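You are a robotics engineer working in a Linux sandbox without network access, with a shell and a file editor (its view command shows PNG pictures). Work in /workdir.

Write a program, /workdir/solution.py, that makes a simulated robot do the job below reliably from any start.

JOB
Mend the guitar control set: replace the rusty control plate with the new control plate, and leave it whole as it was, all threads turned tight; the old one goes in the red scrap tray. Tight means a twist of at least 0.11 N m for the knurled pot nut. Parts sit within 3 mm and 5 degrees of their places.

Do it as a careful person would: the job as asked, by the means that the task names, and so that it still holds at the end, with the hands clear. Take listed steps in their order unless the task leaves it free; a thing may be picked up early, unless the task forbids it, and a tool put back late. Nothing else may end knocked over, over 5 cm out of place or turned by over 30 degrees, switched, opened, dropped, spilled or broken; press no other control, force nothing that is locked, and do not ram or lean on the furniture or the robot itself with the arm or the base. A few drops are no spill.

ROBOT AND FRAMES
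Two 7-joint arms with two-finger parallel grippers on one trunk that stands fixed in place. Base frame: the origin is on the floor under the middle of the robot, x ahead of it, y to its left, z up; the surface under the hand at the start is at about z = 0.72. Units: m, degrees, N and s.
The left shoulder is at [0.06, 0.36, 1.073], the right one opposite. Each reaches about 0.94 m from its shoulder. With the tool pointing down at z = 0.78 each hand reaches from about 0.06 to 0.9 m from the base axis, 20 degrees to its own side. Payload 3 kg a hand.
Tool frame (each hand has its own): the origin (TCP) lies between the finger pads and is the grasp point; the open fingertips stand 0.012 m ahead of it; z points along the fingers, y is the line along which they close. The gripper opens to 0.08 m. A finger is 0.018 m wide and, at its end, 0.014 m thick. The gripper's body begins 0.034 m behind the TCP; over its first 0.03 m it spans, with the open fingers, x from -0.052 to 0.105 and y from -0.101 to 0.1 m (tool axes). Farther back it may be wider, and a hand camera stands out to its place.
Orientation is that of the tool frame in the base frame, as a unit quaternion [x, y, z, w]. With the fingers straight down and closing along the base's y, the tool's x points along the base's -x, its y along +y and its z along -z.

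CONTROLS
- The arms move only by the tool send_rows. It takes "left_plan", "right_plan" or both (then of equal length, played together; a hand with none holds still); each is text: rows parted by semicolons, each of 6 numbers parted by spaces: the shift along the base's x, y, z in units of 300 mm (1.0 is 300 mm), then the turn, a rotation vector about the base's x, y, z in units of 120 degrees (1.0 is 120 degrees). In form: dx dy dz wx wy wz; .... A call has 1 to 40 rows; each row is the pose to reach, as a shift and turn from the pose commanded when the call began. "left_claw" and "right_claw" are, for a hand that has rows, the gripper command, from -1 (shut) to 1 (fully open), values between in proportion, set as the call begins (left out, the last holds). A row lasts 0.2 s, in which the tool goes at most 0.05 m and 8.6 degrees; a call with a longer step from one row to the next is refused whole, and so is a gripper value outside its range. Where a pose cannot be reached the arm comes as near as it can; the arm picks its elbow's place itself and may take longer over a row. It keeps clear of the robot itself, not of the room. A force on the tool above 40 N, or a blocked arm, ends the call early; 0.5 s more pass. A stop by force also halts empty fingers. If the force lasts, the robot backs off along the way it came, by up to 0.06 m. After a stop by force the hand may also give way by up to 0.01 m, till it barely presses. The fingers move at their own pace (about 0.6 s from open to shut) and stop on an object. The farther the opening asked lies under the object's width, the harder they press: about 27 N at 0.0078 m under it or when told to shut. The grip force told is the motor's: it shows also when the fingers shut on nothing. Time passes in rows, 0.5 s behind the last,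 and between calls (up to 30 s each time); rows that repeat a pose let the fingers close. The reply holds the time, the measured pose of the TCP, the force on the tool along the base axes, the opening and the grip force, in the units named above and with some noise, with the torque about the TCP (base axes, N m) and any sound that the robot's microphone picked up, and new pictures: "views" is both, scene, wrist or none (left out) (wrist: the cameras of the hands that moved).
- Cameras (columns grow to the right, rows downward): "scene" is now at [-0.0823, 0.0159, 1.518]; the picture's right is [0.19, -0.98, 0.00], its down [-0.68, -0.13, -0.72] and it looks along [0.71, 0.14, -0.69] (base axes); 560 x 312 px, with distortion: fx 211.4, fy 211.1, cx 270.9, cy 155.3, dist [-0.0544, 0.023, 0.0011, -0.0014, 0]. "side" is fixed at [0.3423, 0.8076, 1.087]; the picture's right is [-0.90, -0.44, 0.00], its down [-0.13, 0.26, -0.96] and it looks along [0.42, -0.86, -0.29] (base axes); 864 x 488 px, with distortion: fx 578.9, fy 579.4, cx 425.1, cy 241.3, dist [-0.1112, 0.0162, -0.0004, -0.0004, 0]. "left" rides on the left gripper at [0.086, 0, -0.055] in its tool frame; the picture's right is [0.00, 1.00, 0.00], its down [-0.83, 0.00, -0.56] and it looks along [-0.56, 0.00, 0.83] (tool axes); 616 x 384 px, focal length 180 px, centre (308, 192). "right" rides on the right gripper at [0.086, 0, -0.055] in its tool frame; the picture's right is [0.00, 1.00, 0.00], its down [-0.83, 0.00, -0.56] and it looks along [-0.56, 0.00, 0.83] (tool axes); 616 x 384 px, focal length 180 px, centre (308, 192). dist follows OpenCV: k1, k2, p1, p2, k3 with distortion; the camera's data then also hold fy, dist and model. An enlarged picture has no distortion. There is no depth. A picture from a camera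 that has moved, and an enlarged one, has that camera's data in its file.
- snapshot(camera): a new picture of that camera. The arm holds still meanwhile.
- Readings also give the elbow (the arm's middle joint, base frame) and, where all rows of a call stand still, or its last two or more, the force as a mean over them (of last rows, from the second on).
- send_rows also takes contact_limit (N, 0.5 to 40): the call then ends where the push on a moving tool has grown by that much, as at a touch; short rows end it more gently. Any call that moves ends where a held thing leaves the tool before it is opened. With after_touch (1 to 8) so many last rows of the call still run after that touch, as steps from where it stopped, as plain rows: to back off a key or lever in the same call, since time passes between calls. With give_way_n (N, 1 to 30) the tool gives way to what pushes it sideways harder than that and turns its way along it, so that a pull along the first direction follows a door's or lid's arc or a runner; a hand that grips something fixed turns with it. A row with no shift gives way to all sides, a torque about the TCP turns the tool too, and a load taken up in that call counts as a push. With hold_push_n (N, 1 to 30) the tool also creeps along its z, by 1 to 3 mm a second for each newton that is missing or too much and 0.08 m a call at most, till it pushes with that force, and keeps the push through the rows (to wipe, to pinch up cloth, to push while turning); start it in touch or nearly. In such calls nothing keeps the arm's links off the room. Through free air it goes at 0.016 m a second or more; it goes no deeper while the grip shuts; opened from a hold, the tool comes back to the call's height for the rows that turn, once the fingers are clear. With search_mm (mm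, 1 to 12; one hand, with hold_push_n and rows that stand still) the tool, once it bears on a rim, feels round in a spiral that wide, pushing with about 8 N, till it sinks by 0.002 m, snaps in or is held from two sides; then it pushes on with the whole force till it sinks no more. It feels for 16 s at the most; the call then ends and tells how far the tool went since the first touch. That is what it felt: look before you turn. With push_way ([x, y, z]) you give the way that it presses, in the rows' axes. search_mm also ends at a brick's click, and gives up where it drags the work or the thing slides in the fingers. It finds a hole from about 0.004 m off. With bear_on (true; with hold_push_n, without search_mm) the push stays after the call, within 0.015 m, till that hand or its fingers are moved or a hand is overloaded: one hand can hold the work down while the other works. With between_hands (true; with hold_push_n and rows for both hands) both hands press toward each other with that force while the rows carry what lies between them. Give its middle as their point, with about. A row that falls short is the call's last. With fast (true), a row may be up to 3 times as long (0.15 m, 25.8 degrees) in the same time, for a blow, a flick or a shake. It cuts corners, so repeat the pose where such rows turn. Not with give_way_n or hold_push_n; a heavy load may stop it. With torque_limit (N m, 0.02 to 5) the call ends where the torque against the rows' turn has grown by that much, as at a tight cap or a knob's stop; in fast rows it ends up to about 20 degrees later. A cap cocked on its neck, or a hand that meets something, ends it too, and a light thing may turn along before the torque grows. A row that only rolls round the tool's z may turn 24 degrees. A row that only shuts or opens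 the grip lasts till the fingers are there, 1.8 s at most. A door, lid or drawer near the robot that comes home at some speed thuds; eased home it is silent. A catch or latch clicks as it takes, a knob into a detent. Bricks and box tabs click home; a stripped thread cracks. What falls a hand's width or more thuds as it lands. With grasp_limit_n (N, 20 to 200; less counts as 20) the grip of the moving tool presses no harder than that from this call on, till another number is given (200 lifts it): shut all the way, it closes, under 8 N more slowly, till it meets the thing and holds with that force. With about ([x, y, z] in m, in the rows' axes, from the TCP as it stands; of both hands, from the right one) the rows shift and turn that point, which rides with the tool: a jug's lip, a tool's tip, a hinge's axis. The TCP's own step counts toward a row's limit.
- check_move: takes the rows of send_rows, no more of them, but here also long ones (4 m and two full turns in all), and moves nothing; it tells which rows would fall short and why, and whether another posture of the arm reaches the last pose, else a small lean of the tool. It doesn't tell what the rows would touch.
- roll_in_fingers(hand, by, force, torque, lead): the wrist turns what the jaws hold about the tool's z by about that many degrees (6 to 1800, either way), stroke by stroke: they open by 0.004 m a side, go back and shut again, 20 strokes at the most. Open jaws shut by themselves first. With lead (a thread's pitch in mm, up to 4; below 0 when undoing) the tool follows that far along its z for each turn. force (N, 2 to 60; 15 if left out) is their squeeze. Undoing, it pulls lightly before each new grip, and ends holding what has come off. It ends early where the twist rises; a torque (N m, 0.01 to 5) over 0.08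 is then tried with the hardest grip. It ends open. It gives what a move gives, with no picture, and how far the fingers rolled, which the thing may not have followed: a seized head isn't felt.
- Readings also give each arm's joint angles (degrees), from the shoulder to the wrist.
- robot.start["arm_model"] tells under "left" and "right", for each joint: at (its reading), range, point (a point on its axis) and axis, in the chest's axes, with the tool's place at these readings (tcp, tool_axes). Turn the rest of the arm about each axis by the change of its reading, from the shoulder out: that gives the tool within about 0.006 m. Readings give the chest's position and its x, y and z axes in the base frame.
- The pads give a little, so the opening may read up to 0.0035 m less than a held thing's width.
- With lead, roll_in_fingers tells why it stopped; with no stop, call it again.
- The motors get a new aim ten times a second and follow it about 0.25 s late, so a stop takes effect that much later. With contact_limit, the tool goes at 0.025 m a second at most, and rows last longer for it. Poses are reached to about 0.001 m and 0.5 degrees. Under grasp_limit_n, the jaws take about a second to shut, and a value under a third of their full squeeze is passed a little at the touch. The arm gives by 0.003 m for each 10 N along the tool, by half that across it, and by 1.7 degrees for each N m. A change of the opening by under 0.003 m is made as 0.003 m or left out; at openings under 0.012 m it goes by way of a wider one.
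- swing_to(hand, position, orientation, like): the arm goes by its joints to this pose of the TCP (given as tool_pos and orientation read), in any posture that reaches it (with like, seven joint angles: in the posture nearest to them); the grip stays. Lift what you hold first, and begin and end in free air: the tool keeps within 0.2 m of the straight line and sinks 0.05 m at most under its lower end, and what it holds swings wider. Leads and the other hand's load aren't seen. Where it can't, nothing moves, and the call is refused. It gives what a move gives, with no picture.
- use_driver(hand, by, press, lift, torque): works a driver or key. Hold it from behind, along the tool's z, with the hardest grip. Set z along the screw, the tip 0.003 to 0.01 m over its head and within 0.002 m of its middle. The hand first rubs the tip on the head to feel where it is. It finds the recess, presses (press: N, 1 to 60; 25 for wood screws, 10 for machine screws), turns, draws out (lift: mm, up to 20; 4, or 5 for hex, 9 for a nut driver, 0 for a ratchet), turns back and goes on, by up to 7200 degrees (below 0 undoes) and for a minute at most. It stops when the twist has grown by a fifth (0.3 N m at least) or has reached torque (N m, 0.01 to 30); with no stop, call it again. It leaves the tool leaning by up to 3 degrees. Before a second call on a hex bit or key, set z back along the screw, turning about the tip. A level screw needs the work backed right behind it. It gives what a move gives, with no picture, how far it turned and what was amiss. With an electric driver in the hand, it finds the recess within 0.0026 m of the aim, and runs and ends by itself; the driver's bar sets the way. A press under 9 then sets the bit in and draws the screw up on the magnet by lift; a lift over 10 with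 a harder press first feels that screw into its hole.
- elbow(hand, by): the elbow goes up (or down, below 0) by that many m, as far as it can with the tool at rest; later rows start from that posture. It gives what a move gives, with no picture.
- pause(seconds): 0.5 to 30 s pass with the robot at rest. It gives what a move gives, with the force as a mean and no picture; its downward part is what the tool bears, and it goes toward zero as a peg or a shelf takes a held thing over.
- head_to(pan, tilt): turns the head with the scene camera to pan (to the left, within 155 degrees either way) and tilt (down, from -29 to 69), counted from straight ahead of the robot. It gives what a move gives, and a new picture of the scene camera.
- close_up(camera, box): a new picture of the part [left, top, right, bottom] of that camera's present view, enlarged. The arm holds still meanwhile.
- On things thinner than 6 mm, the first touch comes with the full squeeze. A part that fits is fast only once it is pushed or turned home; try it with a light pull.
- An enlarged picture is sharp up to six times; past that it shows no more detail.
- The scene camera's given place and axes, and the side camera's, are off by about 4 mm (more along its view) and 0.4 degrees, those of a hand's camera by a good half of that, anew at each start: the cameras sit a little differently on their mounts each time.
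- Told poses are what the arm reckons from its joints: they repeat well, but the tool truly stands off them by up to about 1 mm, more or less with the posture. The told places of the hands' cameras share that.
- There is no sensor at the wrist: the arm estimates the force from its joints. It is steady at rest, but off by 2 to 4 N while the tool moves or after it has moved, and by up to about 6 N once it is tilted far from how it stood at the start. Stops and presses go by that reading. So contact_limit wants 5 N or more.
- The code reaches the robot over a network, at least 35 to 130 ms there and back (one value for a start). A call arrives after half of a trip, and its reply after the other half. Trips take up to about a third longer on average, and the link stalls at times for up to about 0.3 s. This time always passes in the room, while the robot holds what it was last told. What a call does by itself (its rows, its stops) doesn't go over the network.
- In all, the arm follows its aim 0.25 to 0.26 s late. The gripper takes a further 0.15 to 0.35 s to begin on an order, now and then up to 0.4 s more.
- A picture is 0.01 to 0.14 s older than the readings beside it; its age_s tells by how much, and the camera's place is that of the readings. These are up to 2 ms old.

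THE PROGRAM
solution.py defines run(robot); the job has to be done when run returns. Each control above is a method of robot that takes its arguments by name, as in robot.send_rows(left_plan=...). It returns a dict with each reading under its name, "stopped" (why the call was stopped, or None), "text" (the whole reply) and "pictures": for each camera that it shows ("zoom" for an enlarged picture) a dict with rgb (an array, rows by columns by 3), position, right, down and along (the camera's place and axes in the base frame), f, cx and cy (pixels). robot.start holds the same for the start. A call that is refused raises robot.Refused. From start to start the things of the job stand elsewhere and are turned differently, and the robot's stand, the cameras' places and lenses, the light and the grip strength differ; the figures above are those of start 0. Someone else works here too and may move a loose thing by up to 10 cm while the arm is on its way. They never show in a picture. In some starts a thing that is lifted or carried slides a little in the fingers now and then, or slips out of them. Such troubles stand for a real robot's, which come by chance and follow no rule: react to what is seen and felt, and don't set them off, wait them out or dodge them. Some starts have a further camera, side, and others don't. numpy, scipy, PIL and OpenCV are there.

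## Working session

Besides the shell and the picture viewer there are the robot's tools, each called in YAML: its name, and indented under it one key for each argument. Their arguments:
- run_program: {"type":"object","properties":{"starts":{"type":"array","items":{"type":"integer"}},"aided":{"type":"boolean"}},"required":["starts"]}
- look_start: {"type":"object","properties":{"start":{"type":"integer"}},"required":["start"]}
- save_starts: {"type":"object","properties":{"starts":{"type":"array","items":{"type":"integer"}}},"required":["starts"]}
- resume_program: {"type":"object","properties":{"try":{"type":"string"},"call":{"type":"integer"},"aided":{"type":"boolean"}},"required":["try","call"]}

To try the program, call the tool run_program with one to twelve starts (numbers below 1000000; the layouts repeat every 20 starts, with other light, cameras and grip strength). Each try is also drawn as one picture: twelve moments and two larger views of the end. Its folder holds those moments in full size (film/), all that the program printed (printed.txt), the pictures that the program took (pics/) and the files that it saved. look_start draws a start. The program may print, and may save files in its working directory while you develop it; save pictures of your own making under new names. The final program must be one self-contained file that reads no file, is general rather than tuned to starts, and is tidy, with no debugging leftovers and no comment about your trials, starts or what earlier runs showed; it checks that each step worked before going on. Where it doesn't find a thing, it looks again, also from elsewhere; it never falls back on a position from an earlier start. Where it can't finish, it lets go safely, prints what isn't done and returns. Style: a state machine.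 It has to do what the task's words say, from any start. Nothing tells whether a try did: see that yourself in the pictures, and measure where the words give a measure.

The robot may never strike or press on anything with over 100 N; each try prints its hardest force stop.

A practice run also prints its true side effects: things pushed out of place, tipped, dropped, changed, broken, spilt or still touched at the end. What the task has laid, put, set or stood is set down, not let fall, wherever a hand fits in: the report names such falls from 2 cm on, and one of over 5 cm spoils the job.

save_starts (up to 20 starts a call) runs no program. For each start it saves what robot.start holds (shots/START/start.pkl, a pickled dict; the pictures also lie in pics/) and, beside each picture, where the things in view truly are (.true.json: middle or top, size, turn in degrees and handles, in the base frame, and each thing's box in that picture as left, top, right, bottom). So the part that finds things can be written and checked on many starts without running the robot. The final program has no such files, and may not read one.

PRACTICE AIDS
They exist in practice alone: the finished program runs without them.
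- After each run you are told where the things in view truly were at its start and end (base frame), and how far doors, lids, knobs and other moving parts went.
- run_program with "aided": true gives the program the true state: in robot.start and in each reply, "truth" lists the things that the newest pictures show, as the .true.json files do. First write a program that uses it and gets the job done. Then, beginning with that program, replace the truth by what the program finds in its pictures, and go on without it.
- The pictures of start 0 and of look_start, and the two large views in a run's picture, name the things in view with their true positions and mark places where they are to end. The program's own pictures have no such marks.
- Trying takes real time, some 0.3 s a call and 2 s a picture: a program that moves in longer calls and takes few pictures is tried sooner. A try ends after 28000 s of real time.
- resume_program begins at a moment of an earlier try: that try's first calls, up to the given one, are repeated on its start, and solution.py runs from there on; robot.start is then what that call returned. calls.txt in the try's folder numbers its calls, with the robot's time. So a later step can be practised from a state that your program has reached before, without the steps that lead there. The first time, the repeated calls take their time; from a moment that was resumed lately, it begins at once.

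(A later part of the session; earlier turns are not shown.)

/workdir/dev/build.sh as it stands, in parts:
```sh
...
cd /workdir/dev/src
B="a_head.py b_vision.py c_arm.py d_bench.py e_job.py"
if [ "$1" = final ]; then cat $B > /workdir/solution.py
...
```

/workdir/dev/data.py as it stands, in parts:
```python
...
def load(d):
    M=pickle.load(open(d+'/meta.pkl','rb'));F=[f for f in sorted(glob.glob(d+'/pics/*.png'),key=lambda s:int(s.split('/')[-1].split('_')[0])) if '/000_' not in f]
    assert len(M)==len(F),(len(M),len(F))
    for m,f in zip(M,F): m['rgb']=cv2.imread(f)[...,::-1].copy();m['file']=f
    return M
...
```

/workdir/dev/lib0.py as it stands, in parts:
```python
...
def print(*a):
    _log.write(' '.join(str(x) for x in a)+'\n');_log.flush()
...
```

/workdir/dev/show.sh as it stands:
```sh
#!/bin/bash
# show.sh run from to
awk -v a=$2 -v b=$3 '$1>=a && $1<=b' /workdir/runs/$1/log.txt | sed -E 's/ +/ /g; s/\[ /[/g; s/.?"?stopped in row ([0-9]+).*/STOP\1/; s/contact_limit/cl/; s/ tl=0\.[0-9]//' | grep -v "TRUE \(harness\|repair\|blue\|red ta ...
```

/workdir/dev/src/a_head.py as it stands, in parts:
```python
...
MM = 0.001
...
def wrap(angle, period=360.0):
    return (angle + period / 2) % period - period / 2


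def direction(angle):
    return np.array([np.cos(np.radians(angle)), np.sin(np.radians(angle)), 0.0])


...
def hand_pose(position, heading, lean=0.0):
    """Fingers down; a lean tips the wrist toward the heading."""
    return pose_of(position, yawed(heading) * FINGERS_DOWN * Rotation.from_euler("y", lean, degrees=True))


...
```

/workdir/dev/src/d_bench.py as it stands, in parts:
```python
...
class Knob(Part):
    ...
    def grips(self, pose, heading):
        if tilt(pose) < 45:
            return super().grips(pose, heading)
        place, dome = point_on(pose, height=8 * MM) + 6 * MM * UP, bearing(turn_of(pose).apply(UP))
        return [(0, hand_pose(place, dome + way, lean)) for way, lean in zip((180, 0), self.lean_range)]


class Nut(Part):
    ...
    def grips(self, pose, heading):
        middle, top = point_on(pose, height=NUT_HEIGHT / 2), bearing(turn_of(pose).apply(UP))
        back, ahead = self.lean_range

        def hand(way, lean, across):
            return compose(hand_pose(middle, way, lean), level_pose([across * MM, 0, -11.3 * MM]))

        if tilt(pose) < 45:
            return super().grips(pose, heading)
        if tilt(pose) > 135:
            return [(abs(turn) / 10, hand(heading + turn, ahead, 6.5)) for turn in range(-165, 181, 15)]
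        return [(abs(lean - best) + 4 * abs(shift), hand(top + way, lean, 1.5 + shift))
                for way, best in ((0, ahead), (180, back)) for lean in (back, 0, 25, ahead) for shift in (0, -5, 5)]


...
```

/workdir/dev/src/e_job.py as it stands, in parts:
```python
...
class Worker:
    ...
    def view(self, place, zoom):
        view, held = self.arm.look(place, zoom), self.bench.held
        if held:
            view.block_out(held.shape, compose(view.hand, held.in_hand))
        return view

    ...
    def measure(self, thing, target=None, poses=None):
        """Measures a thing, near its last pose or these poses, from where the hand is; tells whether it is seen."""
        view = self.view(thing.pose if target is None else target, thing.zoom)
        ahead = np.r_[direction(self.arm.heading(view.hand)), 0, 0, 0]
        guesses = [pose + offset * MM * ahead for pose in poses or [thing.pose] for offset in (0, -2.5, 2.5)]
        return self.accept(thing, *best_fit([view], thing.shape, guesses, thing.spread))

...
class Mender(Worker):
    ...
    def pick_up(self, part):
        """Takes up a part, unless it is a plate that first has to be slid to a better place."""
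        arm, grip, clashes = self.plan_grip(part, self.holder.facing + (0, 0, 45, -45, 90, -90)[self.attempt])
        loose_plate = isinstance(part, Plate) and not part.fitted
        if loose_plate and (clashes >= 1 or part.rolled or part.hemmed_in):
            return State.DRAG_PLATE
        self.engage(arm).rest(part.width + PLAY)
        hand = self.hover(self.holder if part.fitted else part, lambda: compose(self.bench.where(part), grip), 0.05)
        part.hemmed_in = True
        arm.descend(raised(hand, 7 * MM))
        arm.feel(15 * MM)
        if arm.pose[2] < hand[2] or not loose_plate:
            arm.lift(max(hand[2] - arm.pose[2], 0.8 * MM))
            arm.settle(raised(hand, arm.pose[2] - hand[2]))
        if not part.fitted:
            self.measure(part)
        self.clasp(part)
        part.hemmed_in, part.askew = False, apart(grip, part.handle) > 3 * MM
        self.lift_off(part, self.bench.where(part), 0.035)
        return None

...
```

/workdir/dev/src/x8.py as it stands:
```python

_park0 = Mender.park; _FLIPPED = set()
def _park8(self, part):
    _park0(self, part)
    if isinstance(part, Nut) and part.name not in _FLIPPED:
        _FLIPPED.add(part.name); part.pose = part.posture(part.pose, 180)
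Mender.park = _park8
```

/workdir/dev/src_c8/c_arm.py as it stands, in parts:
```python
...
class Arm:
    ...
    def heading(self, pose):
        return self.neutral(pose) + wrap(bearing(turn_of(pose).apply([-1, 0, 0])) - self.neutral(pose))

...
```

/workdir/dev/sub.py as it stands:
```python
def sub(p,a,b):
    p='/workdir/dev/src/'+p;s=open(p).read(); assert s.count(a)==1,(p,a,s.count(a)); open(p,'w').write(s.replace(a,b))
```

run_program:
  starts: [150,151,152,153]
  aided: true

```text
start 150: the program ran to its end; ended at 1462 s after 891 calls; force stops 0; side effects: none; picture: runs/042_start150/film.png
truly, at the start (base frame, m): new control plate middle [0.645, 0.215, 0.739], turned -90.0 degrees; knurled pot nut middle [0.685, 0.016, 0.775], turned -90.0 degrees; knurled control knob middle [0.685, 0.016, 0.79], turned -90.0 degrees; knurled pot nut middle [0.685, -0.038, 0.775], turned -90.0 degrees; knurled control knob middle [0.685, -0.038, 0.79], turned -90.0 degrees; rusty control plate middle [0.685, 0.02, 0.771], turned -90.0 degrees; scrap tray top [0.695, -0.18, 0.733], turned -90.0 degrees; red scrap tray middle [0.695, -0.18, 0.74], turned -90.0 degrees; harness holder middle [0.685, 0.02, 0.761], turned -90.0 degrees; repair parts board middle [0.695, 0.02, 0.729], turned -90.0 degrees
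truly, at the end (base frame, m): new control plate middle [0.686, 0.021, 0.771], turned -89.0 degrees; knurled pot nut middle [0.686, 0.017, 0.775], turned -93.0 degrees; knurled control knob middle [0.686, 0.017, 0.79], turned -96.0 degrees; knurled pot nut middle [0.687, -0.037, 0.775], turned -17.0 degrees; knurled control knob middle [0.687, -0.037, 0.79], turned -95.0 degrees; rusty control plate middle [0.695, -0.179, 0.734], turned -180.0 degrees; scrap tray top [0.695, -0.18, 0.733], turned -90.0 degrees
solution.py:1043: UserWarning: Gimbal lock detected. Setting third angle to zero since it is not possible to uniquely determine all angles.
  grip, clashes = compose(inverse(pose), hand), relief.clashes(gripper, hand)
solution.py:1045: UserWarning: Gimbal lock detected. Setting third angle to zero since it is not possible to uniquely determine all angles.
  delivery = min([arm.effort(compose(goal, grip)) for goal in goals] + [40])
! 337 pick_up the outer nut is not in the fingers
! 386 start_nut the outer nut is upside down
! 631 start_nut the middle nut is upside down
! 796 pick_up the outer knob is not in the fingers
The new plate is on, the nuts are tight, the knobs are fast and the rusty plate is in the tray.
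calls 891 t 1461.8 cpu 36

start 151: the program ran to its end; ended at 1377 s after 807 calls; force stops 0; side effects: none; picture: runs/042_start151/film.png
truly, at the start (base frame, m): new control plate middle [0.595, 0.165, 0.739], turned -90.0 degrees; knurled pot nut middle [0.635, -0.034, 0.775], turned -90.0 degrees; knurled control knob middle [0.635, -0.034, 0.79], turned -90.0 degrees; knurled pot nut middle [0.635, -0.088, 0.775], turned -90.0 degrees; knurled control knob middle [0.635, -0.088, 0.79], turned -90.0 degrees; rusty control plate middle [0.635, -0.03, 0.771], turned -90.0 degrees; scrap tray top [0.645, -0.23, 0.733], turned -90.0 degrees; red scrap tray middle [0.645, -0.23, 0.74], turned -90.0 degrees; blue flannel middle [0.78, -0.451, 0.737], its own corners [[0.75, -0.378, 0.721], [0.706, -0.479, 0.722], [0.803, -0.547, 0.727], [0.854, -0.371, 0.723]], 30% lying open; harness holder middle [0.635, -0.03, 0.761], turned -90.0 degrees; repair parts board middle [0.645, -0.03, 0.729], turned -90.0 degrees; repair leaflet middle [0.9, -0.076, 0.853], turned -94.0 degrees
truly, at the end (base frame, m): new control plate middle [0.636, -0.028, 0.771], turned -90.0 degrees; knurled pot nut middle [0.636, -0.032, 0.775], turned -38.0 degrees; knurled control knob middle [0.636, -0.032, 0.79], turned -90.0 degrees; knurled pot nut middle [0.636, -0.086, 0.775], turned -167.0 degrees; knurled control knob middle [0.636, -0.086, 0.79], turned -89.0 degrees; rusty control plate middle [0.645, -0.229, 0.734], turned -180.0 degrees; scrap tray top [0.645, -0.23, 0.733], turned -90.0 degrees; red scrap tray middle [0.645, -0.23, 0.74], turned -90.0 degrees; blue flannel middle [0.78, -0.451, 0.737], its own corners [[0.75, -0.378, 0.721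], [0.706, -0.479, 0.722], [0.803, -0.547, 0.727], [0.854, -0.371, 0.723]], 30% lying open
! 278 pick_up the right hand fell short of its aim
! 284 pick_up the right hand fell short of its aim
solution.py:1043: UserWarning: Gimbal lock detected. Setting third angle to zero since it is not possible to uniquely determine all angles.
  grip, clashes = compose(inverse(pose), hand), relief.clashes(gripper, hand)
solution.py:1045: UserWarning: Gimbal lock detected. Setting third angle to zero since it is not possible to uniquely determine all angles.
  delivery = min([arm.effort(compose(goal, grip)) for goal in goals] + [40])
! 371 start_nut the outer nut is upside down
! 409 park the outer nut is not where it was
! 616 start_nut the middle nut is upside down
The new plate is on, the nuts are tight, the knobs are fast and the rusty plate is in the tray.
calls 807 t 1376.6 cpu 33

start 152: the program ran to its end; ended at 1580 s after 883 calls; force stops 0; side effects: none; picture: runs/042_start152/film.png
truly, at the start (base frame, m): new control plate middle [0.595, 0.165, 0.739], turned -90.0 degrees; knurled pot nut middle [0.635, -0.034, 0.775], turned -90.0 degrees; knurled control knob middle [0.635, -0.034, 0.79], turned -90.0 degrees; knurled pot nut middle [0.635, -0.088, 0.775], turned -90.0 degrees; knurled control knob middle [0.635, -0.088, 0.79], turned -90.0 degrees; rusty control plate middle [0.635, -0.03, 0.771], turned -90.0 degrees; scrap tray top [0.645, -0.23, 0.733], turned -90.0 degrees; red scrap tray middle [0.645, -0.23, 0.74], turned -90.0 degrees; harness holder middle [0.635, -0.03, 0.761], turned -90.0 degrees; repair parts board middle [0.645, -0.03, 0.729], turned -90.0 degrees
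truly, at the end (base frame, m): new control plate middle [0.636, -0.029, 0.771], turned -90.0 degrees; knurled pot nut middle [0.635, -0.033, 0.775], turned -17.0 degrees; knurled control knob middle [0.635, -0.033, 0.79], turned -93.0 degrees; knurled pot nut middle [0.635, -0.087, 0.775], turned 177.0 degrees; knurled control knob middle [0.635, -0.087, 0.79], turned -23.0 degrees; rusty control plate middle [0.645, -0.23, 0.734], turned -180.0 degrees; scrap tray top [0.645, -0.229, 0.733], turned -90.0 degrees; red scrap tray middle [0.645, -0.229, 0.74], turned -90.0 degrees; blue flannel middle [0.78, -0.451, 0.737], its own corners [[0.75, -0.378, 0.721], [0.706, -0.478, 0.722], [0.803, -0.547, 0.727], [0.854, -0.371, 0.723]], 30% lying open
! 204 scrap_plate the right hand was stopped on its way
! 339 pick_up the right hand fell short of its aim
! 345 pick_up the right hand fell short of its aim
solution.py:1043: UserWarning: Gimbal lock detected. Setting third angle to zero since it is not possible to uniquely determine all angles.
  grip, clashes = compose(inverse(pose), hand), relief.clashes(gripper, hand)
solution.py:1045: UserWarning: Gimbal lock detected. Setting third angle to zero since it is not possible to uniquely determine all angles.
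  delivery = min([arm.effort(compose(goal, grip)) for goal in goals] + [40])
! 435 start_nut the outer nut is upside down
! 669 start_nut the middle nut is upside down
The new plate is on, the nuts are tight, the knobs are fast and the rusty plate is in the tray.
calls 883 t 1580.3 cpu 57

start 153: the program ran to its end; ended at 1350 s after 822 calls; force stops 0; side effects: none; picture: runs/042_start153/film.png
truly, at the start (base frame, m): new control plate middle [0.645, 0.265, 0.739], turned -90.0 degrees; knurled pot nut middle [0.685, 0.066, 0.775], turned -90.0 degrees; knurled control knob middle [0.685, 0.066, 0.79], turned -90.0 degrees; knurled pot nut middle [0.685, 0.012, 0.775], turned -90.0 degrees; knurled control knob middle [0.685, 0.012, 0.79], turned -90.0 degrees; rusty control plate middle [0.685, 0.07, 0.771], turned -90.0 degrees; scrap tray top [0.695, -0.13, 0.733], turned -90.0 degrees; red scrap tray middle [0.695, -0.13, 0.74], turned -90.0 degrees; harness holder middle [0.685, 0.07, 0.761], turned -90.0 degrees; repair parts board middle [0.695, 0.07, 0.729], turned -90.0 degrees; blue flannel middle [0.83, -0.351, 0.737], its own corners [[0.8, -0.278, 0.721], [0.756, -0.379, 0.722], [0.853, -0.447, 0.727], [0.904, -0.271, 0.723]], 30% lying open
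truly, at the end (base frame, m): new control plate middle [0.685, 0.069, 0.771], turned -91.0 degrees; knurled pot nut middle [0.685, 0.065, 0.775], turned -136.0 degrees; knurled control knob middle [0.685, 0.065, 0.79], turned -91.0 degrees; knurled pot nut middle [0.685, 0.011, 0.775], turned 119.0 degrees; knurled control knob middle [0.685, 0.011, 0.79], turned -99.0 degrees; rusty control plate middle [0.697, -0.131, 0.734], turned 180.0 degrees; scrap tray top [0.696, -0.132, 0.733], turned -90.0 degrees
! 292 park the outer nut is not where it was
solution.py:1043: UserWarning: Gimbal lock detected. Setting third angle to zero since it is not possible to uniquely determine all angles.
  grip, clashes = compose(inverse(pose), hand), relief.clashes(gripper, hand)
solution.py:1045: UserWarning: Gimbal lock detected. Setting third angle to zero since it is not possible to uniquely determine all angles.
  delivery = min([arm.effort(compose(goal, grip)) for goal in goals] + [40])
! 360 start_nut the outer nut is upside down
! 597 start_nut the middle nut is upside down
! 634 park the middle nut is not where it was
The new plate is on, the nuts are tight, the knobs are fast and the rusty plate is in the tray.
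calls 822 t 1349.6 cpu 36
```

```bash
cd /workdir/dev; ./show.sh 042_start151 272 292 190 | grep -v TRUE; echo; ./show.sh 042_start151 403 420 170 | grep -v "TRUE [nrs]\|knob"
```

```text
 272 472.2 r 1 [0. 0. 0. 0. 0. 0.] o=24 -> [420.1 -449.2 999.6] h=0.2 w=24.4 g=0.1 F=[0.4, 0.6, 1.0] Mz=-0.04 
 273 477.5 r 23 [56.3 185.6 -110.5 -36.6 15.7 129. ] -> [476.4 -263.8 888.9] h=133.3 tl=31.8 w=24.4 g=0.1 F=[0.1, 0.0, 1.4] Mz=0.09 
 274 481.0 r 14 [32.2 106.3 -62.9 -3.2 -19.4 75.2] -> [509. -157.3 826.2] h=209.4 tl=49.8 w=24.4 g=0.0 F=[-1.9, 0.8, 3.4] Mz=-0.21 
 275 483.6 r 4 [-0.4 -0.2 -41. 0.3 -0.1 0.3] {'cl': 12} -> [508. -157.7 785. ] h=209.3 tl=50.3 w=24.4 g=0.1 F=[-2.2, 1.9, 1.6] Mz=-0.2 
 276 483.6 fit NUT [276] q=0.80 [513. -155.2 726. 180. 0. 0.9] d [0.5 0.1 0. 0. 0. 0.9] 
 277 484.9 r 3 [1.1 0.2 0. -0.1 0.4 1.2] -> [509.4 -157.3 785.2] h=210.3 tl=49.9 w=24.4 g=0.1 F=[-2.0, 1.2, 1.6] Mz=-0.18 
 278 487.0 r 11 [-0.3 -0.2 -43. -0.1 -0.1 -0.2] {'cl': 9} -> [510.1 -157.6 757.6] h=210.4 tl=49.6 w=24.4 g=0.0 F=[-1.3, 1.0, 2.6] Mz=-0.04 ['right hand out of reach, approached as far as the
 278 487.0 !! SETBACK pick_up the right hand fell short of its aim
 278 487.0 == recover outer nut
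 279 487.8 r 1 [0. 0. 0. 0. 0. 0.] -> [510. -157.6 757.7] h=210.4 tl=49.6 w=24.4 g=0.1 F=[-1.4, 1.0, 2.6] Mz=-0.04 
 280 491.2 r 14 [0. 0. 68.3 0. 0. 0. ] -> [509.8 -157.7 825.8] h=210.5 tl=49.5 w=24.4 g=0.0 F=[-0.8, 1.7, 2.1] Mz=-0.26 
 280 491.2 == pick_up outer nut
 281 492.0 r 1 [0. 0. 0. 0. 0. 0.] o=24 -> [509.9 -157.7 825.6] h=210.4 tl=49.6 w=24.4 g=0.1 F=[-0.9, 1.8, 2.2] Mz=-0.27 
 282 494.7 r 4 [-0.8 0.3 -40.4 -0.1 -0.5 -1.4] {'cl': 12} -> [509.4 -157.2 786.2] h=209.3 tl=50.0 w=24.4 g=0.0 F=[-1.5, 1.6, 2.4] Mz=-0.08 
 283 494.7 fit NUT [283] q=0.78 [513.6 -154.9 726. 180. 0. -0.2] d [0.6 0.3 0. 0. 0. -1.1] 
 284 496.6 r 11 [0.2 0.1 -44. -0. -0. -1. ] {'cl': 9} -> [510.8 -157.6 762.8] h=208.8 tl=49.4 w=24.4 g=0.1 F=[-2.4, 1.8, 2.9] Mz=-0.19 ['right hand out of reach, approached as far as the arm
 284 496.6 !! SETBACK pick_up the right hand fell short of its aim
 284 496.6 == recover outer nut
 285 497.4 r 1 [0. 0. 0. 0. 0. 0.] -> [510.8 -157.7 762.8] h=208.8 tl=49.4 w=24.4 g=0.0 F=[-2.4, 1.9, 2.9] Mz=-0.19 
 286 500.6 r 13 [0. 0. 63.2 0. 0. 0. ] -> [510.1 -157.5 825.7] h=208.8 tl=49.4 w=24.4 g=0.1 F=[-3.5, 2.0, 2.2] Mz=-0.37 
 286 500.6 == pick_up outer nut
 287 501.5 r 1 [0. 0. 0. 0. 0. 0.] o=24 -> [510. -157.4 825.5] h=208.8 tl=49.4 w=24.4 g=0.1 F=[-3.6, 1.9, 2.2] Mz=-0.36 
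 288 502.9 r 4 [-0.7 1.3 0.5 0.1 -0.7 -14.6] -> [510. -156. 826.5] h=194.4 tl=49.7 w=24.4 g=0.0 F=[-1.6, 1.0, 2.0] Mz=-0.15 
 289 505.6 r 4 [-0.7 -0.1 -41.3 -0.1 -0.3 -0.2] {'cl': 12} -> [508.6 -156.3 785.3] h=194.6 tl=50.3 w=24.4 g=0.2 F=[-1.3, 0.5, 2.5] Mz=-0.06 
 290 505.6 fit NUT [290] q=0.90 [513.1 -154.9 726. 180. 0. -0.3] d [-0.5 0. 0. 0. 0. -0.1] 
 291 508.6 r 11 [0.1 0.3 -43.1 -0.1 0.3 -0.3] {'cl': 9} -> [509.5 -155.9 742.1] h=194.3 tl=49.7 w=24.4 g=0.0 F=[-2.4, 1.0, 2.9] Mz=0.01 
 292 511.4 r 15 [0. 0. -15. 0. 0. 0.] {'cl': 5} -> [509.5 -156.5 734.9] h=194.3 tl=49.7 w=24.4 g=0.1 F=[-2.5, 2.2, 1.4] Mz=-0.3 STOP11

 403 703.9 r 3 [0.6 -0.3 0. -0.1 0.3 0. ] -> [428.7 -206. 765.8] h=-0.9 tl=29.8 w=14.8 g=32.4 F=[-0.4, 0.3, 1.1] Mz=-0.01 
 404 705.1 r 3 [-0.5 -0.4 0.2 -0.2 -0.2 -0. ] -> [428.6 -207. 766.3] h=-0.9 tl=30.3 w=14.8 g=32.3 F=[-0.5, -0.1, 1.7] Mz=-0.15 
 405 706.9 r 6 [0. 0. -26. 0. 0. 0.] {'cl': 9} -> [428.8 -206.8 740.2] h=-0.9 tl=30.3 w=14.8 g=32.0 F=[0.3, 2.1, 1.9] Mz=0.0 
 406 709.1 r 32 [0. 0. -32. 0. 0. 0.] {'cl': 5} -> [428.3 -207.1 735.2] h=-0.9 tl=30.3 w=14.8 g=31.7 F=[-0.4, 1.6, 2.6] Mz=0.03 STOP8
 407 710.3 r 1 [0. 0. 0. 0. 0. 0.] o=25 -> [428.4 -207.1 735.2] h=-0.9 tl=30.3 w=24.8 g=0.0 F=[-0.7, 1.7, 2.3] Mz=0.02 
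 408 712.0 r 5 [0. 0. 40. -0. -0. 0.] -> [428.4 -206.3 775.1] h=-0.9 tl=30.3 w=24.8 g=0.0 F=[-0.6, 1.5, 1.2] Mz=-0.18 
 409 712.0 TRUE knurled pot nut [0.439, -0.21, 0.727] 87.0 90
 409 712.0 fit NUT [409] q=0.33 [435.4 -208.1 727.2 90. 0. 110.2] d [-2. -1. -9. 0. 0. 20.9] 
 409 712.0 !! SETBACK park the outer nut is not where it was
 409 712.0 == recover outer nut
 410 713.0 r 1 [0. 0. 0. 0. 0. 0.] -> [428.4 -206.3 775.1] h=-0.9 tl=30.3 w=24.8 g=0.1 F=[-0.6, 1.4, 1.3] Mz=-0.17 
 411 715.9 r 11 [0. 0. 50.9 0. 0. 0. ] -> [428.7 -206.8 826.2] h=-0.7 tl=30.2 w=24.8 g=0.0 F=[-1.6, 1.4, 2.6] Mz=-0.19 
 411 715.9 == find outer nut
 411 715.9 - search outer nut 
 412 717.7 r 6 [-31.3 0.3 77.8 0.3 30.2 -0.1] -> [396.8 -206. 903.7] h=-0.7 w=24.8 g=0.2 F=[1.3, 0.8, 1.6] Mz=-0.11 
 413 717.7 cand [413] ['0.58 [435.8 -209.3 729. 0. ]', '0.29 [528.9 -144.9 729. 0. ]', '0.29 [471.5 -233.8 729. 0. ]']
 414 719.5 r 4 [39. -3.3 -54.7 -0.1 -0.1 -0.1] -> [436.2 -209.6 849.2] h=-0.7 w=24.8 g=0.0 F=[2.2, 0.2, 2.0] Mz=0.08 
 416 723.0 r 14 [-0.4 0.3 -0.2 0.1 0.3 89.9] -> [436. -209.4 849. ] h=89.1 w=24.8 g=0.0 F=[1.5, 0.7, 1.3] Mz=-0.04 
 417 723.0 fit NUT [415, 417] q=0.90 [435.7 -209.4 727.2 90. 0. 86.9] d [-0. -0.1 -1.8 90. 0. 86.9] 
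 417 723.0 == pick_up outer nut
 418 724.6 r 1 [0. 0. 0. 0. 0. 0.] o=24 -> [435.9 -209.5 849. ] h=89.0 w=24.8 g=0.0 F=[1.5, 0.7, 1.3] Mz=-0.04 
 419 729.2 r 20 [7.3 -0.3 -23. -37.8 40.6 -85.6] -> [442.9 -209.6 826. ] h=-2.6 tl=50.1 w=24.8 g=0.0 F=[3.8, 1.6, 0.5] Mz=0.22 
 420 731.7 r 4 [0.3 -0.2 -36.6 -0.1 -0.1 -0.3] {'cl': 12} -> [443.1 -209.9 789.6] h=-3.1 tl=50.1 w=24.8 g=0.1 F=[3.6, 0.3, -0.1] Mz=0.21 
```

```bash
cd /workdir/dev; ./show.sh 042_start153 285 300 150 | grep -v "TRUE [nrs]\|knob"; echo; ./show.sh 042_start153 628 640 150 | grep -v "TRUE [nrs]\|knob"; echo; ./show.sh 042_start150 328 345 150 | grep -v "TRUE [nrs]\|knob"
```

```text
 285 481.9 TRUE knurled pot nut [0.561, 0.071, 0.878] -94.0 50
 286 486.3 l 11 [-74.4 -178.2 -63.3 -0.2 -30. -0.1] -> [480.8 -106.6 826. ] h=-0.0 tl=30.3 w=14.8 g=26.0 F=[-1.7, -0.9, -1.3] Mz=0.04 
 287 489.6 l 5 [-0.1 -0.3 -59.4 -0.1 0.3 -0.2] {'cl': 12} -> [480.9 -107.3 766. ] h=0.3 tl=29.5 w=14.8 g=25.8 F=[-0.9, -0.2, -0.6] Mz=0.14 
 288 491.3 l 6 [0. 0. -26. 0. 0. 0.] {'cl': 9} -> [480.9 -107.8 740.6] h=0.3 tl=29.7 w=14.8 g=26.0 F=[-3.3, -0.3, -0.8] Mz=0.08 
 289 493.6 l 32 [0. 0. -32. 0. 0. 0.] {'cl': 5} -> [480.8 -107.2 735.1] h=0.4 tl=29.5 w=14.8 g=26.3 F=[-1.7, -0.5, -0.1] Mz=0.14 STOP8
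 290 494.7 l 1 [0. 0. 0. 0. 0. 0.] o=25 -> [480.8 -107.2 735.1] h=0.4 tl=29.5 w=24.8 g=0.1 F=[-1.6, -0.4, -0.2] Mz=0.15 
 291 496.2 l 5 [0. 0. 40. 0. -0. -0.] -> [480.9 -107.4 774.6] h=0.3 tl=29.5 w=24.8 g=0.0 F=[-3.0, -0.3, -2.8] Mz=0.11 
 292 496.2 TRUE knurled pot nut [0.49, -0.11, 0.727] -91.0 90
 292 496.2 fit NUT [292] q=0.34 [488.5 -106.5 727.2 90. 0. 96.3] d [-0.8 0.4 -9. 0. 0. 6.2] 
 292 496.2 !! SETBACK park the outer nut is not where it was
 292 496.2 == recover outer nut
 293 497.1 l 1 [0. 0. 0. 0. 0. 0.] -> [480.8 -107.4 774.5] h=0.3 tl=29.5 w=24.8 g=0.1 F=[-2.9, -0.4, -2.8] Mz=0.14 
 294 499.9 l 11 [0. 0. 51.5 0. 0. 0. ] -> [480.7 -107.1 826.4] h=0.4 tl=29.5 w=24.8 g=0.0 F=[-2.9, -0.3, -1.4] Mz=0.2 
 294 499.9 == find outer nut
 294 499.9 - search outer nut 
 295 501.6 l 6 [-31.3 0.3 77.6 0.4 29.5 -0.4] -> [449.9 -106.9 904.3] h=-0.3 w=24.8 g=0.1 F=[-2.6, -1.9, -2.9] Mz=0.03 
 296 501.6 cand [296] ['0.55 [487.8 -109.9 729. 0. ]', '0.27 [579.5 -207.9 729. 0. ]', '0.26 [522.1 -133.7 729. 0. ]']
 297 503.2 l 4 [37.9 -3. -55.3 0.1 0.2 0.2] -> [488.1 -109.6 848.8] h=-0.3 w=24.8 g=0.1 F=[-3.7, -0.1, -0.8] Mz=-0.02 
 299 506.6 l 14 [-0.3 -0.3 0.2 -0.1 0.1 -89.8] -> [487.5 -110.6 849.4] h=-89.8 w=24.8 g=0.1 F=[-2.6, -0.2, -0.3] Mz=-0.03 
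 300 506.6 fit NUT [298, 300] q=0.91 [487.5 -109.4 727.2 90. 0. 90.9] d [-0.3 0.5 -1.8 90. 0. 90.9] 
 300 506.6 == pick_up outer nut

 628 1049.7 l 3 [0.5 -0.5 0. 0.3 0.3 0.1] -> [501.1 144.2 766.8] h=-0.5 tl=30.3 w=14.4 g=25.8 F=[-1.7, -1.9, -0.4] Mz=0.27 
 629 1050.8 l 3 [-0.7 -0.2 -0.4 -0.2 0.3 0.2] -> [500.3 143.2 765.8] h=0.1 tl=29.9 w=14.4 g=25.6 F=[0.0, -1.7, -1.6] Mz=0.25 
 630 1052.5 l 6 [0. 0. -26. 0. 0. 0.] {'cl': 9} -> [500.4 143.1 740.4] h=0.1 tl=29.9 w=14.4 g=25.8 F=[-2.5, -0.9, -1.3] Mz=0.23 
 631 1054.7 l 32 [0. 0. -32. 0. 0. 0.] {'cl': 5} -> [499.7 143.7 735. ] h=0.1 tl=29.9 w=14.4 g=26.0 F=[-1.7, -1.3, 0.8] Mz=0.21 STOP8
 632 1055.7 l 1 [0. 0. 0. 0. 0. 0.] o=24 -> [499.7 143.7 735. ] h=0.1 tl=29.9 w=24.4 g=0.2 F=[-1.8, -1.2, 0.3] Mz=0.21 
 633 1057.2 l 5 [0. 0. 40. 0. 0. 0.] -> [500. 143.5 774.8] h=0.1 tl=29.9 w=24.4 g=0.1 F=[-2.1, -0.4, -1.4] Mz=0.09 
 634 1057.2 TRUE knurled pot nut [0.51, 0.142, 0.727] -90.0 90
 634 1057.2 fit NUT [634] q=0.33 [510.4 143.8 727.2 90. 0. 86.3] d [2. -0.2 -9. 0. 0. -3.3] 
 634 1057.2 !! SETBACK park the middle nut is not where it was
 634 1057.2 == recover middle nut
 635 1058.1 l 1 [0. 0. 0. 0. 0. 0.] -> [500. 143.4 774.8] h=0.1 tl=29.9 w=24.4 g=0.0 F=[-2.1, -0.3, -1.5] Mz=0.1 
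 636 1060.9 l 11 [0. 0. 51.2 0. 0. 0. ] -> [500.1 143. 826.8] h=0.1 tl=29.9 w=24.4 g=0.1 F=[-0.4, -0.6, -2.1] Mz=0.0 
 636 1060.9 == find middle nut
 636 1060.9 - search middle nut 
 637 1062.6 l 6 [-31.6 1.2 77.2 0.3 29.9 -0.2] -> [468.9 144.7 903.9] h=-0.2 w=24.4 g=0.0 F=[-1.6, -0.7, 0.2] Mz=0.2 
 638 1062.6 cand [638] ['0.53 [506.2 141. 729. 0. ]', '0.22 [579. 17.8 729. 0. ]', '0.21 [578.3 124.9 729. 0. ]']
 639 1064.2 l 4 [37.3 -3.7 -54.9 -0. -0.2 0. ] -> [506.2 141.5 848.2] h=-0.1 w=24.4 g=0.0 F=[-1.6, -1.7, -1.1] Mz=0.19 

 328 559.6 r 13 [16.5 -1.3 -0.1 1.5 80.3 -0.9] -> [493.6 -171.5 826.7] h=-1.3 tl=50.1 w=24.0 g=0.0 F=[1.3, 1.8, -0.6] Mz=0.08 
 329 562.1 r 4 [-0.1 0.3 -37.3 -0.4 -0. 0.1] {'cl': 12} -> [492.8 -171.3 788.8] h=-1.9 tl=49.8 w=24.0 g=0.1 F=[2.5, 2.1, -1.3] Mz=0.29 
 330 562.1 fit NUT [330] q=0.78 [484.6 -170.2 727.2 90. 0. 90.9] d [-1.4 0.8 0. 0. 0. 2.4] 
 331 563.3 r 3 [-0.7 1.2 0. 0.2 0.2 2.6] -> [492.4 -170.1 789.1] h=0.7 tl=50.2 w=24.0 g=0.2 F=[0.7, 1.8, -1.5] Mz=0.32 
 332 566.1 r 11 [-0.3 -0. -42.7 0.3 -0.2 -0.1] {'cl': 9} -> [492.4 -169.5 746.5] h=0.9 tl=49.9 w=24.0 g=0.1 F=[1.6, 4.3, -1.9] Mz=0.53 
 333 569.2 r 15 [0. 0. -15. 0. 0. 0.] {'cl': 5} -> [491.9 -169.8 735.4] h=0.9 tl=49.9 w=24.0 g=0.0 F=[0.1, 3.4, 0.4] Mz=0.36 STOP13
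 334 570.1 r 2 [0. 0. 4. 0. 0. 0.] -> [492. -169.7 738.9] h=0.9 tl=49.9 w=24.0 g=0.0 F=[0.2, 3.1, -2.1] Mz=0.23 
 335 570.1 fit NUT [335] q=0.79 [484.6 -171.1 727.2 90. 0. 90.2] d [-0.1 -0.9 0. 0. 0. -0.7] 
 336 571.2 r 1 [0. 0. 0. 0. 0. 0.] o=0 {'grasp_limit_n': 200} -> [492. -169.7 738.8] h=1.4 tl=50.1 w=14.3 g=26.6 F=[0.3, 3.7, -2.4] Mz=0.39 
 337 572.8 r 9 [0. 0. 35. 0. 0. 0.] {'cl': 20} -> [492.3 -169.5 762.6] h=1.5 tl=50.1 w=0.0 g=20.4 F=[-0.4, 1.9, -1.4] Mz=0.16 [STOP7
 337 572.8 !! SETBACK pick_up the outer nut is not in the fingers
 337 572.8 == recover outer nut
 338 573.5 r 1 [0. 0. 0. 0. 0. 0.] -> [492.3 -169.5 762.6] h=1.5 tl=50.1 w=0.0 g=19.9 F=[-0.8, 2.4, -1.8] Mz=0.21 
 339 574.5 r 1 [0. 0. 0. 0. 0. 0.] o=10 -> [492.3 -169.5 762.6] h=1.5 tl=50.1 w=10.0 g=0.1 F=[-0.8, 2.2, -1.9] Mz=0.19 
 340 577.7 r 13 [0. 0. 63.4 0. 0. 0. ] -> [492.1 -170. 826.1] h=1.4 tl=50.1 w=10.0 g=0.0 F=[0.6, 1.7, -1.9] Mz=-0.07 
 340 577.7 == find outer nut
 340 577.7 - search outer nut 
 341 580.0 r 9 [-47.2 -0.7 77.9 -0.1 -50.1 -1.5] -> [445.3 -170.2 904. ] h=-0.6 w=10.0 g=0.1 F=[1.2, 1.6, 1.2] Mz=-0.16 
 342 580.0 TRUE knurled pot nut [0.476, -0.17, 0.723] 158.0 180
 342 580.0 cand [342] ['0.60 [472.8 -169.1 729. 0. ]', '0.30 [522.5 -183.8 729. 0. ]', '0.28 [579.2 -94.2 729. 0. ]']
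 343 581.7 r 4 [27.5 1.1 -55. 0.2 -0.1 0.2] -> [471.8 -168.9 848.7] h=-0.1 w=10.0 g=0.2 F=[0.8, 2.4, 1.4] Mz=-0.07 
 345 585.1 r 14 [1. -0.2 0.3 -0.3 0.3 89.7] -> [473.4 -169.2 849.1] h=89.4 w=10.0 g=0.1 F=[2.3, 2.8, 0.5] Mz=0.0 
```

```bash
cd /workdir/runs; for r in 042*; do awk '/== start_nut/{s=1;n=0} /== tighten_nut/{s=2} /== (pick|park|recover|find|fit_|press)/{s=0} s==1&&/contact_limit.: 6/{split($0,a,"->"); split(a[2],b,"]"); n=split(b[1],c," "); printf "[touch %s] ", c[n]} s&&/fit NUT/{gsub(/\[ +/,"["); if($9>770&&$9<785) printf "%s:%s(%s) ", (s==1?"S":"T"), $9, $6}' $r/log.txt; echo; done; cd /workdir/dev; ./show.sh 042_start152 333 346 190 | grep -v "TRUE" | cut -c1-150
```

```text
[touch 794.5] S:771.9(q=0.86) [touch 790.8] S:775.8(q=0.82) T:772.1(q=0.74) [touch 785.5] S:771.7(q=0.77) [touch 790.6] S:775.7(q=0.78) T:771.6(q=0.79) 
[touch 785.3] S:771.7(q=0.68) [touch 790.6] S:775.6(q=0.72) T:771.8(q=0.77) [touch 785.6] S:771.9(q=0.71) [touch 790.4] S:775.9(q=0.79) T:771.5(q=0.83) 
[touch 785.7] S:771.7(q=0.90) [touch 790.5] S:775.9(q=0.87) T:771.5(q=0.83) [touch 785.7] S:772.1(q=0.75) [touch 790.6] S:775.7(q=0.88) T:771.7(q=0.90) 
[touch 786.] S:772.(q=0.74) [touch 789.6] S:775.8(q=0.88) T:771.7(q=0.76) [touch 787.4] S:771.4(q=0.76) [touch 790.2] S:775.8(q=0.79) T:771.8(q=0.76) 
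 333 643.5 r 23 [56.2 185.4 -110.6 -36.6 15.9 129.2] -> [476.1 -264.6 889.4] h=133.6 tl=31.7 w=24.4 g=0.1 F=[0.9, -0.3, -2.2] Mz=0.18 
 334 647.0 r 14 [32.4 106. -63.4 -2.9 -19.5 75.5] -> [508.5 -158. 825.5] h=209.6 tl=50.3 w=24.4 g=0.0 F=[-0.9, -2.6, 1.2] Mz=0.5 
 335 649.6 r 4 [-0. -0.6 -40.3 -0.3 0.3 0. ] {'cl': 12} -> [509.1 -159.2 785.6] h=209.5 tl=49.8 w=24.4 g=0.0 F=[0.5, -3.7, -0.6] Mz=0.81 
 336 649.6 fit NUT [336] q=0.84 [512.6 -155.9 726. 180. 0. 0.2] d [0.2 0.4 0. 0. 0. 0.2] 
 337 651.1 r 3 [-0.4 1. 0. -0. -0.2 0.3] -> [509.2 -158.6 785.7] h=209.9 tl=50.3 w=24.4 g=0.1 F=[1.4, -3.1, -0.8] Mz=0.67 
 338 652.3 r 3 [-0.5 0.4 -0.1 -0.1 0.3 0.2] -> [507.9 -157.4 786. ] h=210.6 tl=49.5 w=24.4 g=0.0 F=[1.1, -3.6, 0.0] Mz=0.65 
 339 654.4 r 11 [0.8 -0.8 -43.8 0.5 -0.2 -0.3] {'cl': 9} -> [509.6 -158.5 757.4] h=209.9 tl=49.2 w=24.4 g=0.1 F=[1.1, -2.1, 0.6] Mz=0.61 ['right hand 
 339 654.4 !! SETBACK pick_up the right hand fell short of its aim
 339 654.4 == recover outer nut
 340 655.2 r 1 [0. 0. 0. 0. 0. 0.] -> [509.6 -158.4 757.5] h=210.0 tl=49.2 w=24.4 g=0.0 F=[1.1, -2.2, 0.6] Mz=0.61 
 341 658.6 r 14 [0. 0. 68.5 0. 0. 0. ] -> [509.5 -158.7 826.8] h=210.0 tl=49.2 w=24.4 g=0.0 F=[1.5, -3.3, -0.1] Mz=0.65 
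 341 658.6 == pick_up outer nut
 342 659.5 r 1 [0. 0. 0. 0. 0. 0.] o=24 -> [509.5 -158.6 826.6] h=209.9 tl=49.2 w=24.4 g=0.0 F=[1.5, -3.3, -0.1] Mz=0.66 
 343 662.2 r 4 [-0.8 0.5 -41.4 0.3 -0.7 -0.3] {'cl': 12} -> [508.5 -158. 785. ] h=209.7 tl=49.8 w=24.4 g=0.0 F=[0.5, -1.9, 0.6] Mz=0.56 
 344 662.2 fit NUT [344] q=0.80 [512.5 -156. 726. 180. 0. -0.4] d [-0.1 -0.1 0. 0. 0. -0.7] 
 345 664.2 r 11 [0.1 -0.2 -42.8 -0.1 -0.3 -0.9] {'cl': 9} -> [510.6 -158.1 762.8] h=209.7 tl=49.6 w=24.4 g=0.0 F=[-0.2, -2.1, -1.2] Mz=0.49 ['right ha
 345 664.2 !! SETBACK pick_up the right hand fell short of its aim
 345 664.2 == recover outer nut
 346 665.1 r 1 [0. 0. 0. 0. 0. 0.] -> [510.6 -158.1 762.9] h=209.7 tl=49.6 w=24.4 g=0.1 F=[-0.2, -2.1, -1.2] Mz=0.49 
```

```bash
cd /workdir/dev; cat > /tmp/ed.py <<'EOF'
from sub import sub
sub('e_job.py', '''        ahead = np.r_[direction(self.arm.heading(view.hand)), 0, 0, 0]
        guesses = [pose + offset * MM * ahead for pose in poses or [thing.pose] for offset in (0, -2.5, 2.5)]
''', '''        offsets = [np.r_[2.5 * MM * direction(self.arm.heading(view.hand) + way), 0, 0, 0] for way in range(0, 360, 90)]
        guesses = [pose + offset for pose in poses or [thing.pose] for offset in [0] + offsets]
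''')
sub('e_job.py', '''(0, 0, 45, -45, 90, -90)[self.attempt]''', '''(0, 0, 60, 180, -60, 120)[self.attempt]''')
sub('d_bench.py', '''        return [(0, hand_pose(place, dome + way, lean)) for way, lean in zip((180, 0), self.lean_range)]
''', '''        return [(abs(wrap(way - heading)) / 10, hand_pose(place, way, lean))
                for way, lean in zip((dome + 180, dome), self.lean_range)]
''')
sub('d_bench.py', '''[(abs(turn) / 10, hand(heading + turn, ahead, 6.5))''', '''[(abs(turn) / 3, hand(heading + turn, ahead, 6.5))''')
sub('d_bench.py', '''        return [(abs(lean - best) + 4 * abs(shift), hand(top + way, lean, 1.5 + shift))
                for way, best in ((0, ahead), (180, back)) for lean in (back, 0, 25, ahead) for shift in (0, -5, 5)]
''', '''        return [(abs(wrap(way - heading)) / 10 + abs(lean - best) + 4 * abs(shift), hand(way, lean, 1.5 + shift))
                for way, best in ((top, ahead), (top + 180, back)) for lean in (back, -5, 25, ahead)
                for shift in (0, -5, 5)]
''')
EOF
PYTHONPATH=. python3 /tmp/ed.py; ./build.sh x8.py; cd /workdir/runs; for r in 039*; do echo -n "$r "; done; echo; python3 - <<'EOF'
# layout by start mod 20
import json,glob
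for s in range(20):
    f=glob.glob(f'/workdir/shots/{s}/pics/*.true.json')
    p=None
    for x in f:
        d=json.load(open(x)); d=d if isinstance(d,list) else d.get('things',d)
        for t in d:
            if isinstance(t,dict) and 'rusty' in t.get('name',''): p=t.get('centre') or t.get('middle')
    print(s,p and p[:2],end='; ')
EOF
```

```text
1608 /workdir/solution.py
039_start200 039_start201 039_start202 039_start203 039_start204 039_start205 039_start206 039_start207 039_start208 039_start209 039_start210 039_start211 
0 [0.735, 0.12]; 1 [0.685, -0.08]; 2 [0.585, -0.03]; 3 [0.735, -0.03]; 4 [0.585, 0.07]; 5 [0.585, 0.02]; 6 [0.735, 0.02]; 7 [0.735, 0.07]; 8 [0.585, -0.08]; 9 [0.585, -0.03]; 10 [0.685, 0.02]; 11 [0.635, -0.03]; 12 [0.635, -0.03]; 13 [0.685, 0.07]; 14 [0.585, 0.02]; 15 [0.735, -0.03]; 16 [0.585, 0.02]; 17 [0.585, 0.02]; 18 [0.635, -0.03]; 19 [0.685, -0.03]; 
```

run_program:
  starts: [160,164,168,163]
  aided: true

```text
start 160: the program ran to its end; ended at 1320 s after 810 calls; force stops 0; side effects: none; picture: runs/043_start160/film.png
truly, at the start (base frame, m): new control plate middle [0.695, 0.315, 0.739], turned -90.0 degrees; knurled pot nut middle [0.735, 0.116, 0.775], turned -90.0 degrees; knurled control knob middle [0.735, 0.116, 0.79], turned -90.0 degrees; knurled pot nut middle [0.735, 0.062, 0.775], turned -90.0 degrees; knurled control knob middle [0.735, 0.062, 0.79], turned -90.0 degrees; rusty control plate middle [0.735, 0.12, 0.771], turned -90.0 degrees; scrap tray top [0.745, -0.08, 0.733], turned -90.0 degrees; red scrap tray middle [0.745, -0.08, 0.74], turned -90.0 degrees
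truly, at the end (base frame, m): new control plate middle [0.736, 0.119, 0.771], turned -90.0 degrees; knurled pot nut middle [0.737, 0.115, 0.775], turned -130.0 degrees; knurled control knob middle [0.737, 0.115, 0.79], turned -92.0 degrees; knurled pot nut middle [0.737, 0.061, 0.775], turned 94.0 degrees; knurled control knob middle [0.737, 0.061, 0.79], turned -90.0 degrees; rusty control plate middle [0.744, -0.081, 0.734], turned 180.0 degrees; scrap tray top [0.745, -0.08, 0.733], turned -90.0 degrees
! 337 start_nut the outer nut is upside down
! 568 start_nut the middle nut is upside down
The new plate is on, the nuts are tight, the knobs are fast and the rusty plate is in the tray.
calls 810 t 1319.8 cpu 35

start 164: the program ran to its end; ended at 1555 s after 901 calls; force stops 0; side effects: none; picture: runs/043_start164/film.png
truly, at the start (base frame, m): new control plate middle [0.545, 0.265, 0.739], turned -90.0 degrees; knurled pot nut middle [0.585, 0.066, 0.775], turned -90.0 degrees; knurled control knob middle [0.585, 0.066, 0.79], turned -90.0 degrees; knurled pot nut middle [0.585, 0.012, 0.775], turned -90.0 degrees; knurled control knob middle [0.585, 0.012, 0.79], turned -90.0 degrees; rusty control plate middle [0.585, 0.07, 0.771], turned -90.0 degrees; scrap tray top [0.595, -0.13, 0.733], turned -90.0 degrees; red scrap tray middle [0.595, -0.13, 0.74], turned -90.0 degrees; harness holder middle [0.585, 0.07, 0.761], turned -90.0 degrees; repair parts board middle [0.595, 0.07, 0.729], turned -90.0 degrees; blue flannel middle [0.73, -0.351, 0.737], its own corners [[0.7, -0.278, 0.721], [0.656, -0.379, 0.722], [0.753, -0.447, 0.727], [0.804, -0.271, 0.723]], 30% lying open; repair leaflet middle [0.818, 0.002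, 0.853], turned -90.0 degrees
truly, at the end (base frame, m): new control plate middle [0.585, 0.07, 0.771], turned -90.0 degrees; knurled pot nut middle [0.586, 0.066, 0.775], turned 171.0 degrees; knurled control knob middle [0.586, 0.066, 0.79], turned -92.0 degrees; knurled pot nut middle [0.586, 0.012, 0.775], turned -151.0 degrees; knurled control knob middle [0.586, 0.012, 0.79], turned -90.0 degrees; rusty control plate middle [0.595, -0.13, 0.734], turned 180.0 degrees; scrap tray top [0.595, -0.13, 0.733], turned -90.0 degrees; blue flannel middle [0.73, -0.351, 0.737], its own corners [[0.7, -0.278, 0.721], [0.656, -0.379, 0.722], [0.753, -0.447, 0.727], [0.804, -0.271, 0.723]], 30% lying open
! 368 start_nut the outer nut is upside down
! 437 start_nut the outer nut is upside down
! 598 pick_up the left hand fell short of its aim
! 602 pick_up the left hand fell short of its aim
! 606 pick_up the left hand fell short of its aim
! 689 start_nut the middle nut is upside down
The new plate is on, the nuts are tight, the knobs are fast and the rusty plate is in the tray.
calls 901 t 1555.0 cpu 45

start 168: the program ran to its end; ended at 489 s after 288 calls; force stops 0; side effects: none; picture: runs/043_start168/film.png
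truly, at the start (base frame, m): new control plate middle [0.545, 0.115, 0.739], turned -90.0 degrees; knurled pot nut middle [0.585, -0.084, 0.775], turned -90.0 degrees; knurled control knob middle [0.585, -0.084, 0.79], turned -90.0 degrees; knurled pot nut middle [0.585, -0.138, 0.775], turned -90.0 degrees; knurled control knob middle [0.585, -0.138, 0.79], turned -90.0 degrees; rusty control plate middle [0.585, -0.08, 0.771], turned -90.0 degrees; scrap tray top [0.595, -0.28, 0.733], turned -90.0 degrees; red scrap tray middle [0.595, -0.28, 0.74], turned -90.0 degrees; harness holder middle [0.585, -0.08, 0.761], turned -90.0 degrees; repair parts board middle [0.595, -0.08, 0.729], turned -90.0 degrees; blue flannel middle [0.73, -0.501, 0.737], its own corners [[0.7, -0.428, 0.721], [0.656, -0.529, 0.722], [0.753, -0.597, 0.727], [0.804, -0.421, 0.723]], 30% lying open
truly, at the end (base frame, m): new control plate middle [0.585, -0.081, 0.771], turned -90.0 degrees; knurled pot nut middle [0.518, -0.063, 0.732], turned -172.0 degrees; knurled control knob middle [0.43, -0.123, 0.73], turned -90.0 degrees; knurled pot nut middle [0.463, -0.206, 0.723], turned 67.0 degrees; knurled control knob middle [0.463, -0.122, 0.73], turned -90.0 degrees; rusty control plate middle [0.594, -0.279, 0.734], turned -180.0 degrees; scrap tray top [0.595, -0.28, 0.733], turned -90.0 degrees; red scrap tray middle [0.595, -0.28, 0.74], turned -90.0 degrees; blue flannel middle [0.73, -0.501, 0.737], its own corners [[0.7, -0.428, 0.721], [0.656, -0.529, 0.722], [0.753, -0.597, 0.727], [0.804, -0.421, 0.723]], 30% lying open
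! 251 pick_up the right hand fell short of its aim
! 259 pick_up the right hand fell short of its aim
! 264 pick_up the right hand fell short of its aim
! 268 pick_up the right hand fell short of its aim
! 277 pick_up the right hand fell short of its aim
! 282 pick_up the right hand fell short of its aim
Stopped: the right hand fell short of its aim. Not done: outer nut, middle nut, outer knob, middle knob.
calls 288 t 488.8 cpu 12

start 163: the program ran to its end; ended at 1121 s after 680 calls; force stops 0; side effects: none; picture: runs/043_start163/film.png
truly, at the start (base frame, m): new control plate middle [0.695, 0.165, 0.739], turned -90.0 degrees; knurled pot nut middle [0.735, -0.034, 0.775], turned -90.0 degrees; knurled control knob middle [0.735, -0.034, 0.79], turned -90.0 degrees; knurled pot nut middle [0.735, -0.088, 0.775], turned -90.0 degrees; knurled control knob middle [0.735, -0.088, 0.79], turned -90.0 degrees; rusty control plate middle [0.735, -0.03, 0.771], turned -90.0 degrees; scrap tray top [0.745, -0.23, 0.733], turned -90.0 degrees; red scrap tray middle [0.745, -0.23, 0.74], turned -90.0 degrees; harness holder middle [0.735, -0.03, 0.761], turned -90.0 degrees; repair parts board middle [0.745, -0.03, 0.729], turned -90.0 degrees
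truly, at the end (base frame, m): new control plate middle [0.735, -0.032, 0.771], turned -92.0 degrees; knurled pot nut middle [0.735, -0.036, 0.775], turned 76.0 degrees; knurled control knob middle [0.735, -0.036, 0.79], turned -87.0 degrees; knurled pot nut middle [0.734, -0.09, 0.775], turned -29.0 degrees; knurled control knob middle [0.734, -0.09, 0.79], turned -89.0 degrees; rusty control plate middle [0.742, -0.23, 0.734], turned -179.0 degrees; scrap tray top [0.745, -0.23, 0.733], turned -90.0 degrees
! 340 start_nut the outer nut is upside down
! 640 pick_up the middle knob is not where it was
The new plate is on, the nuts are tight, the knobs are fast and the rusty plate is in the tray.
calls 680 t 1121.0 cpu 30
```

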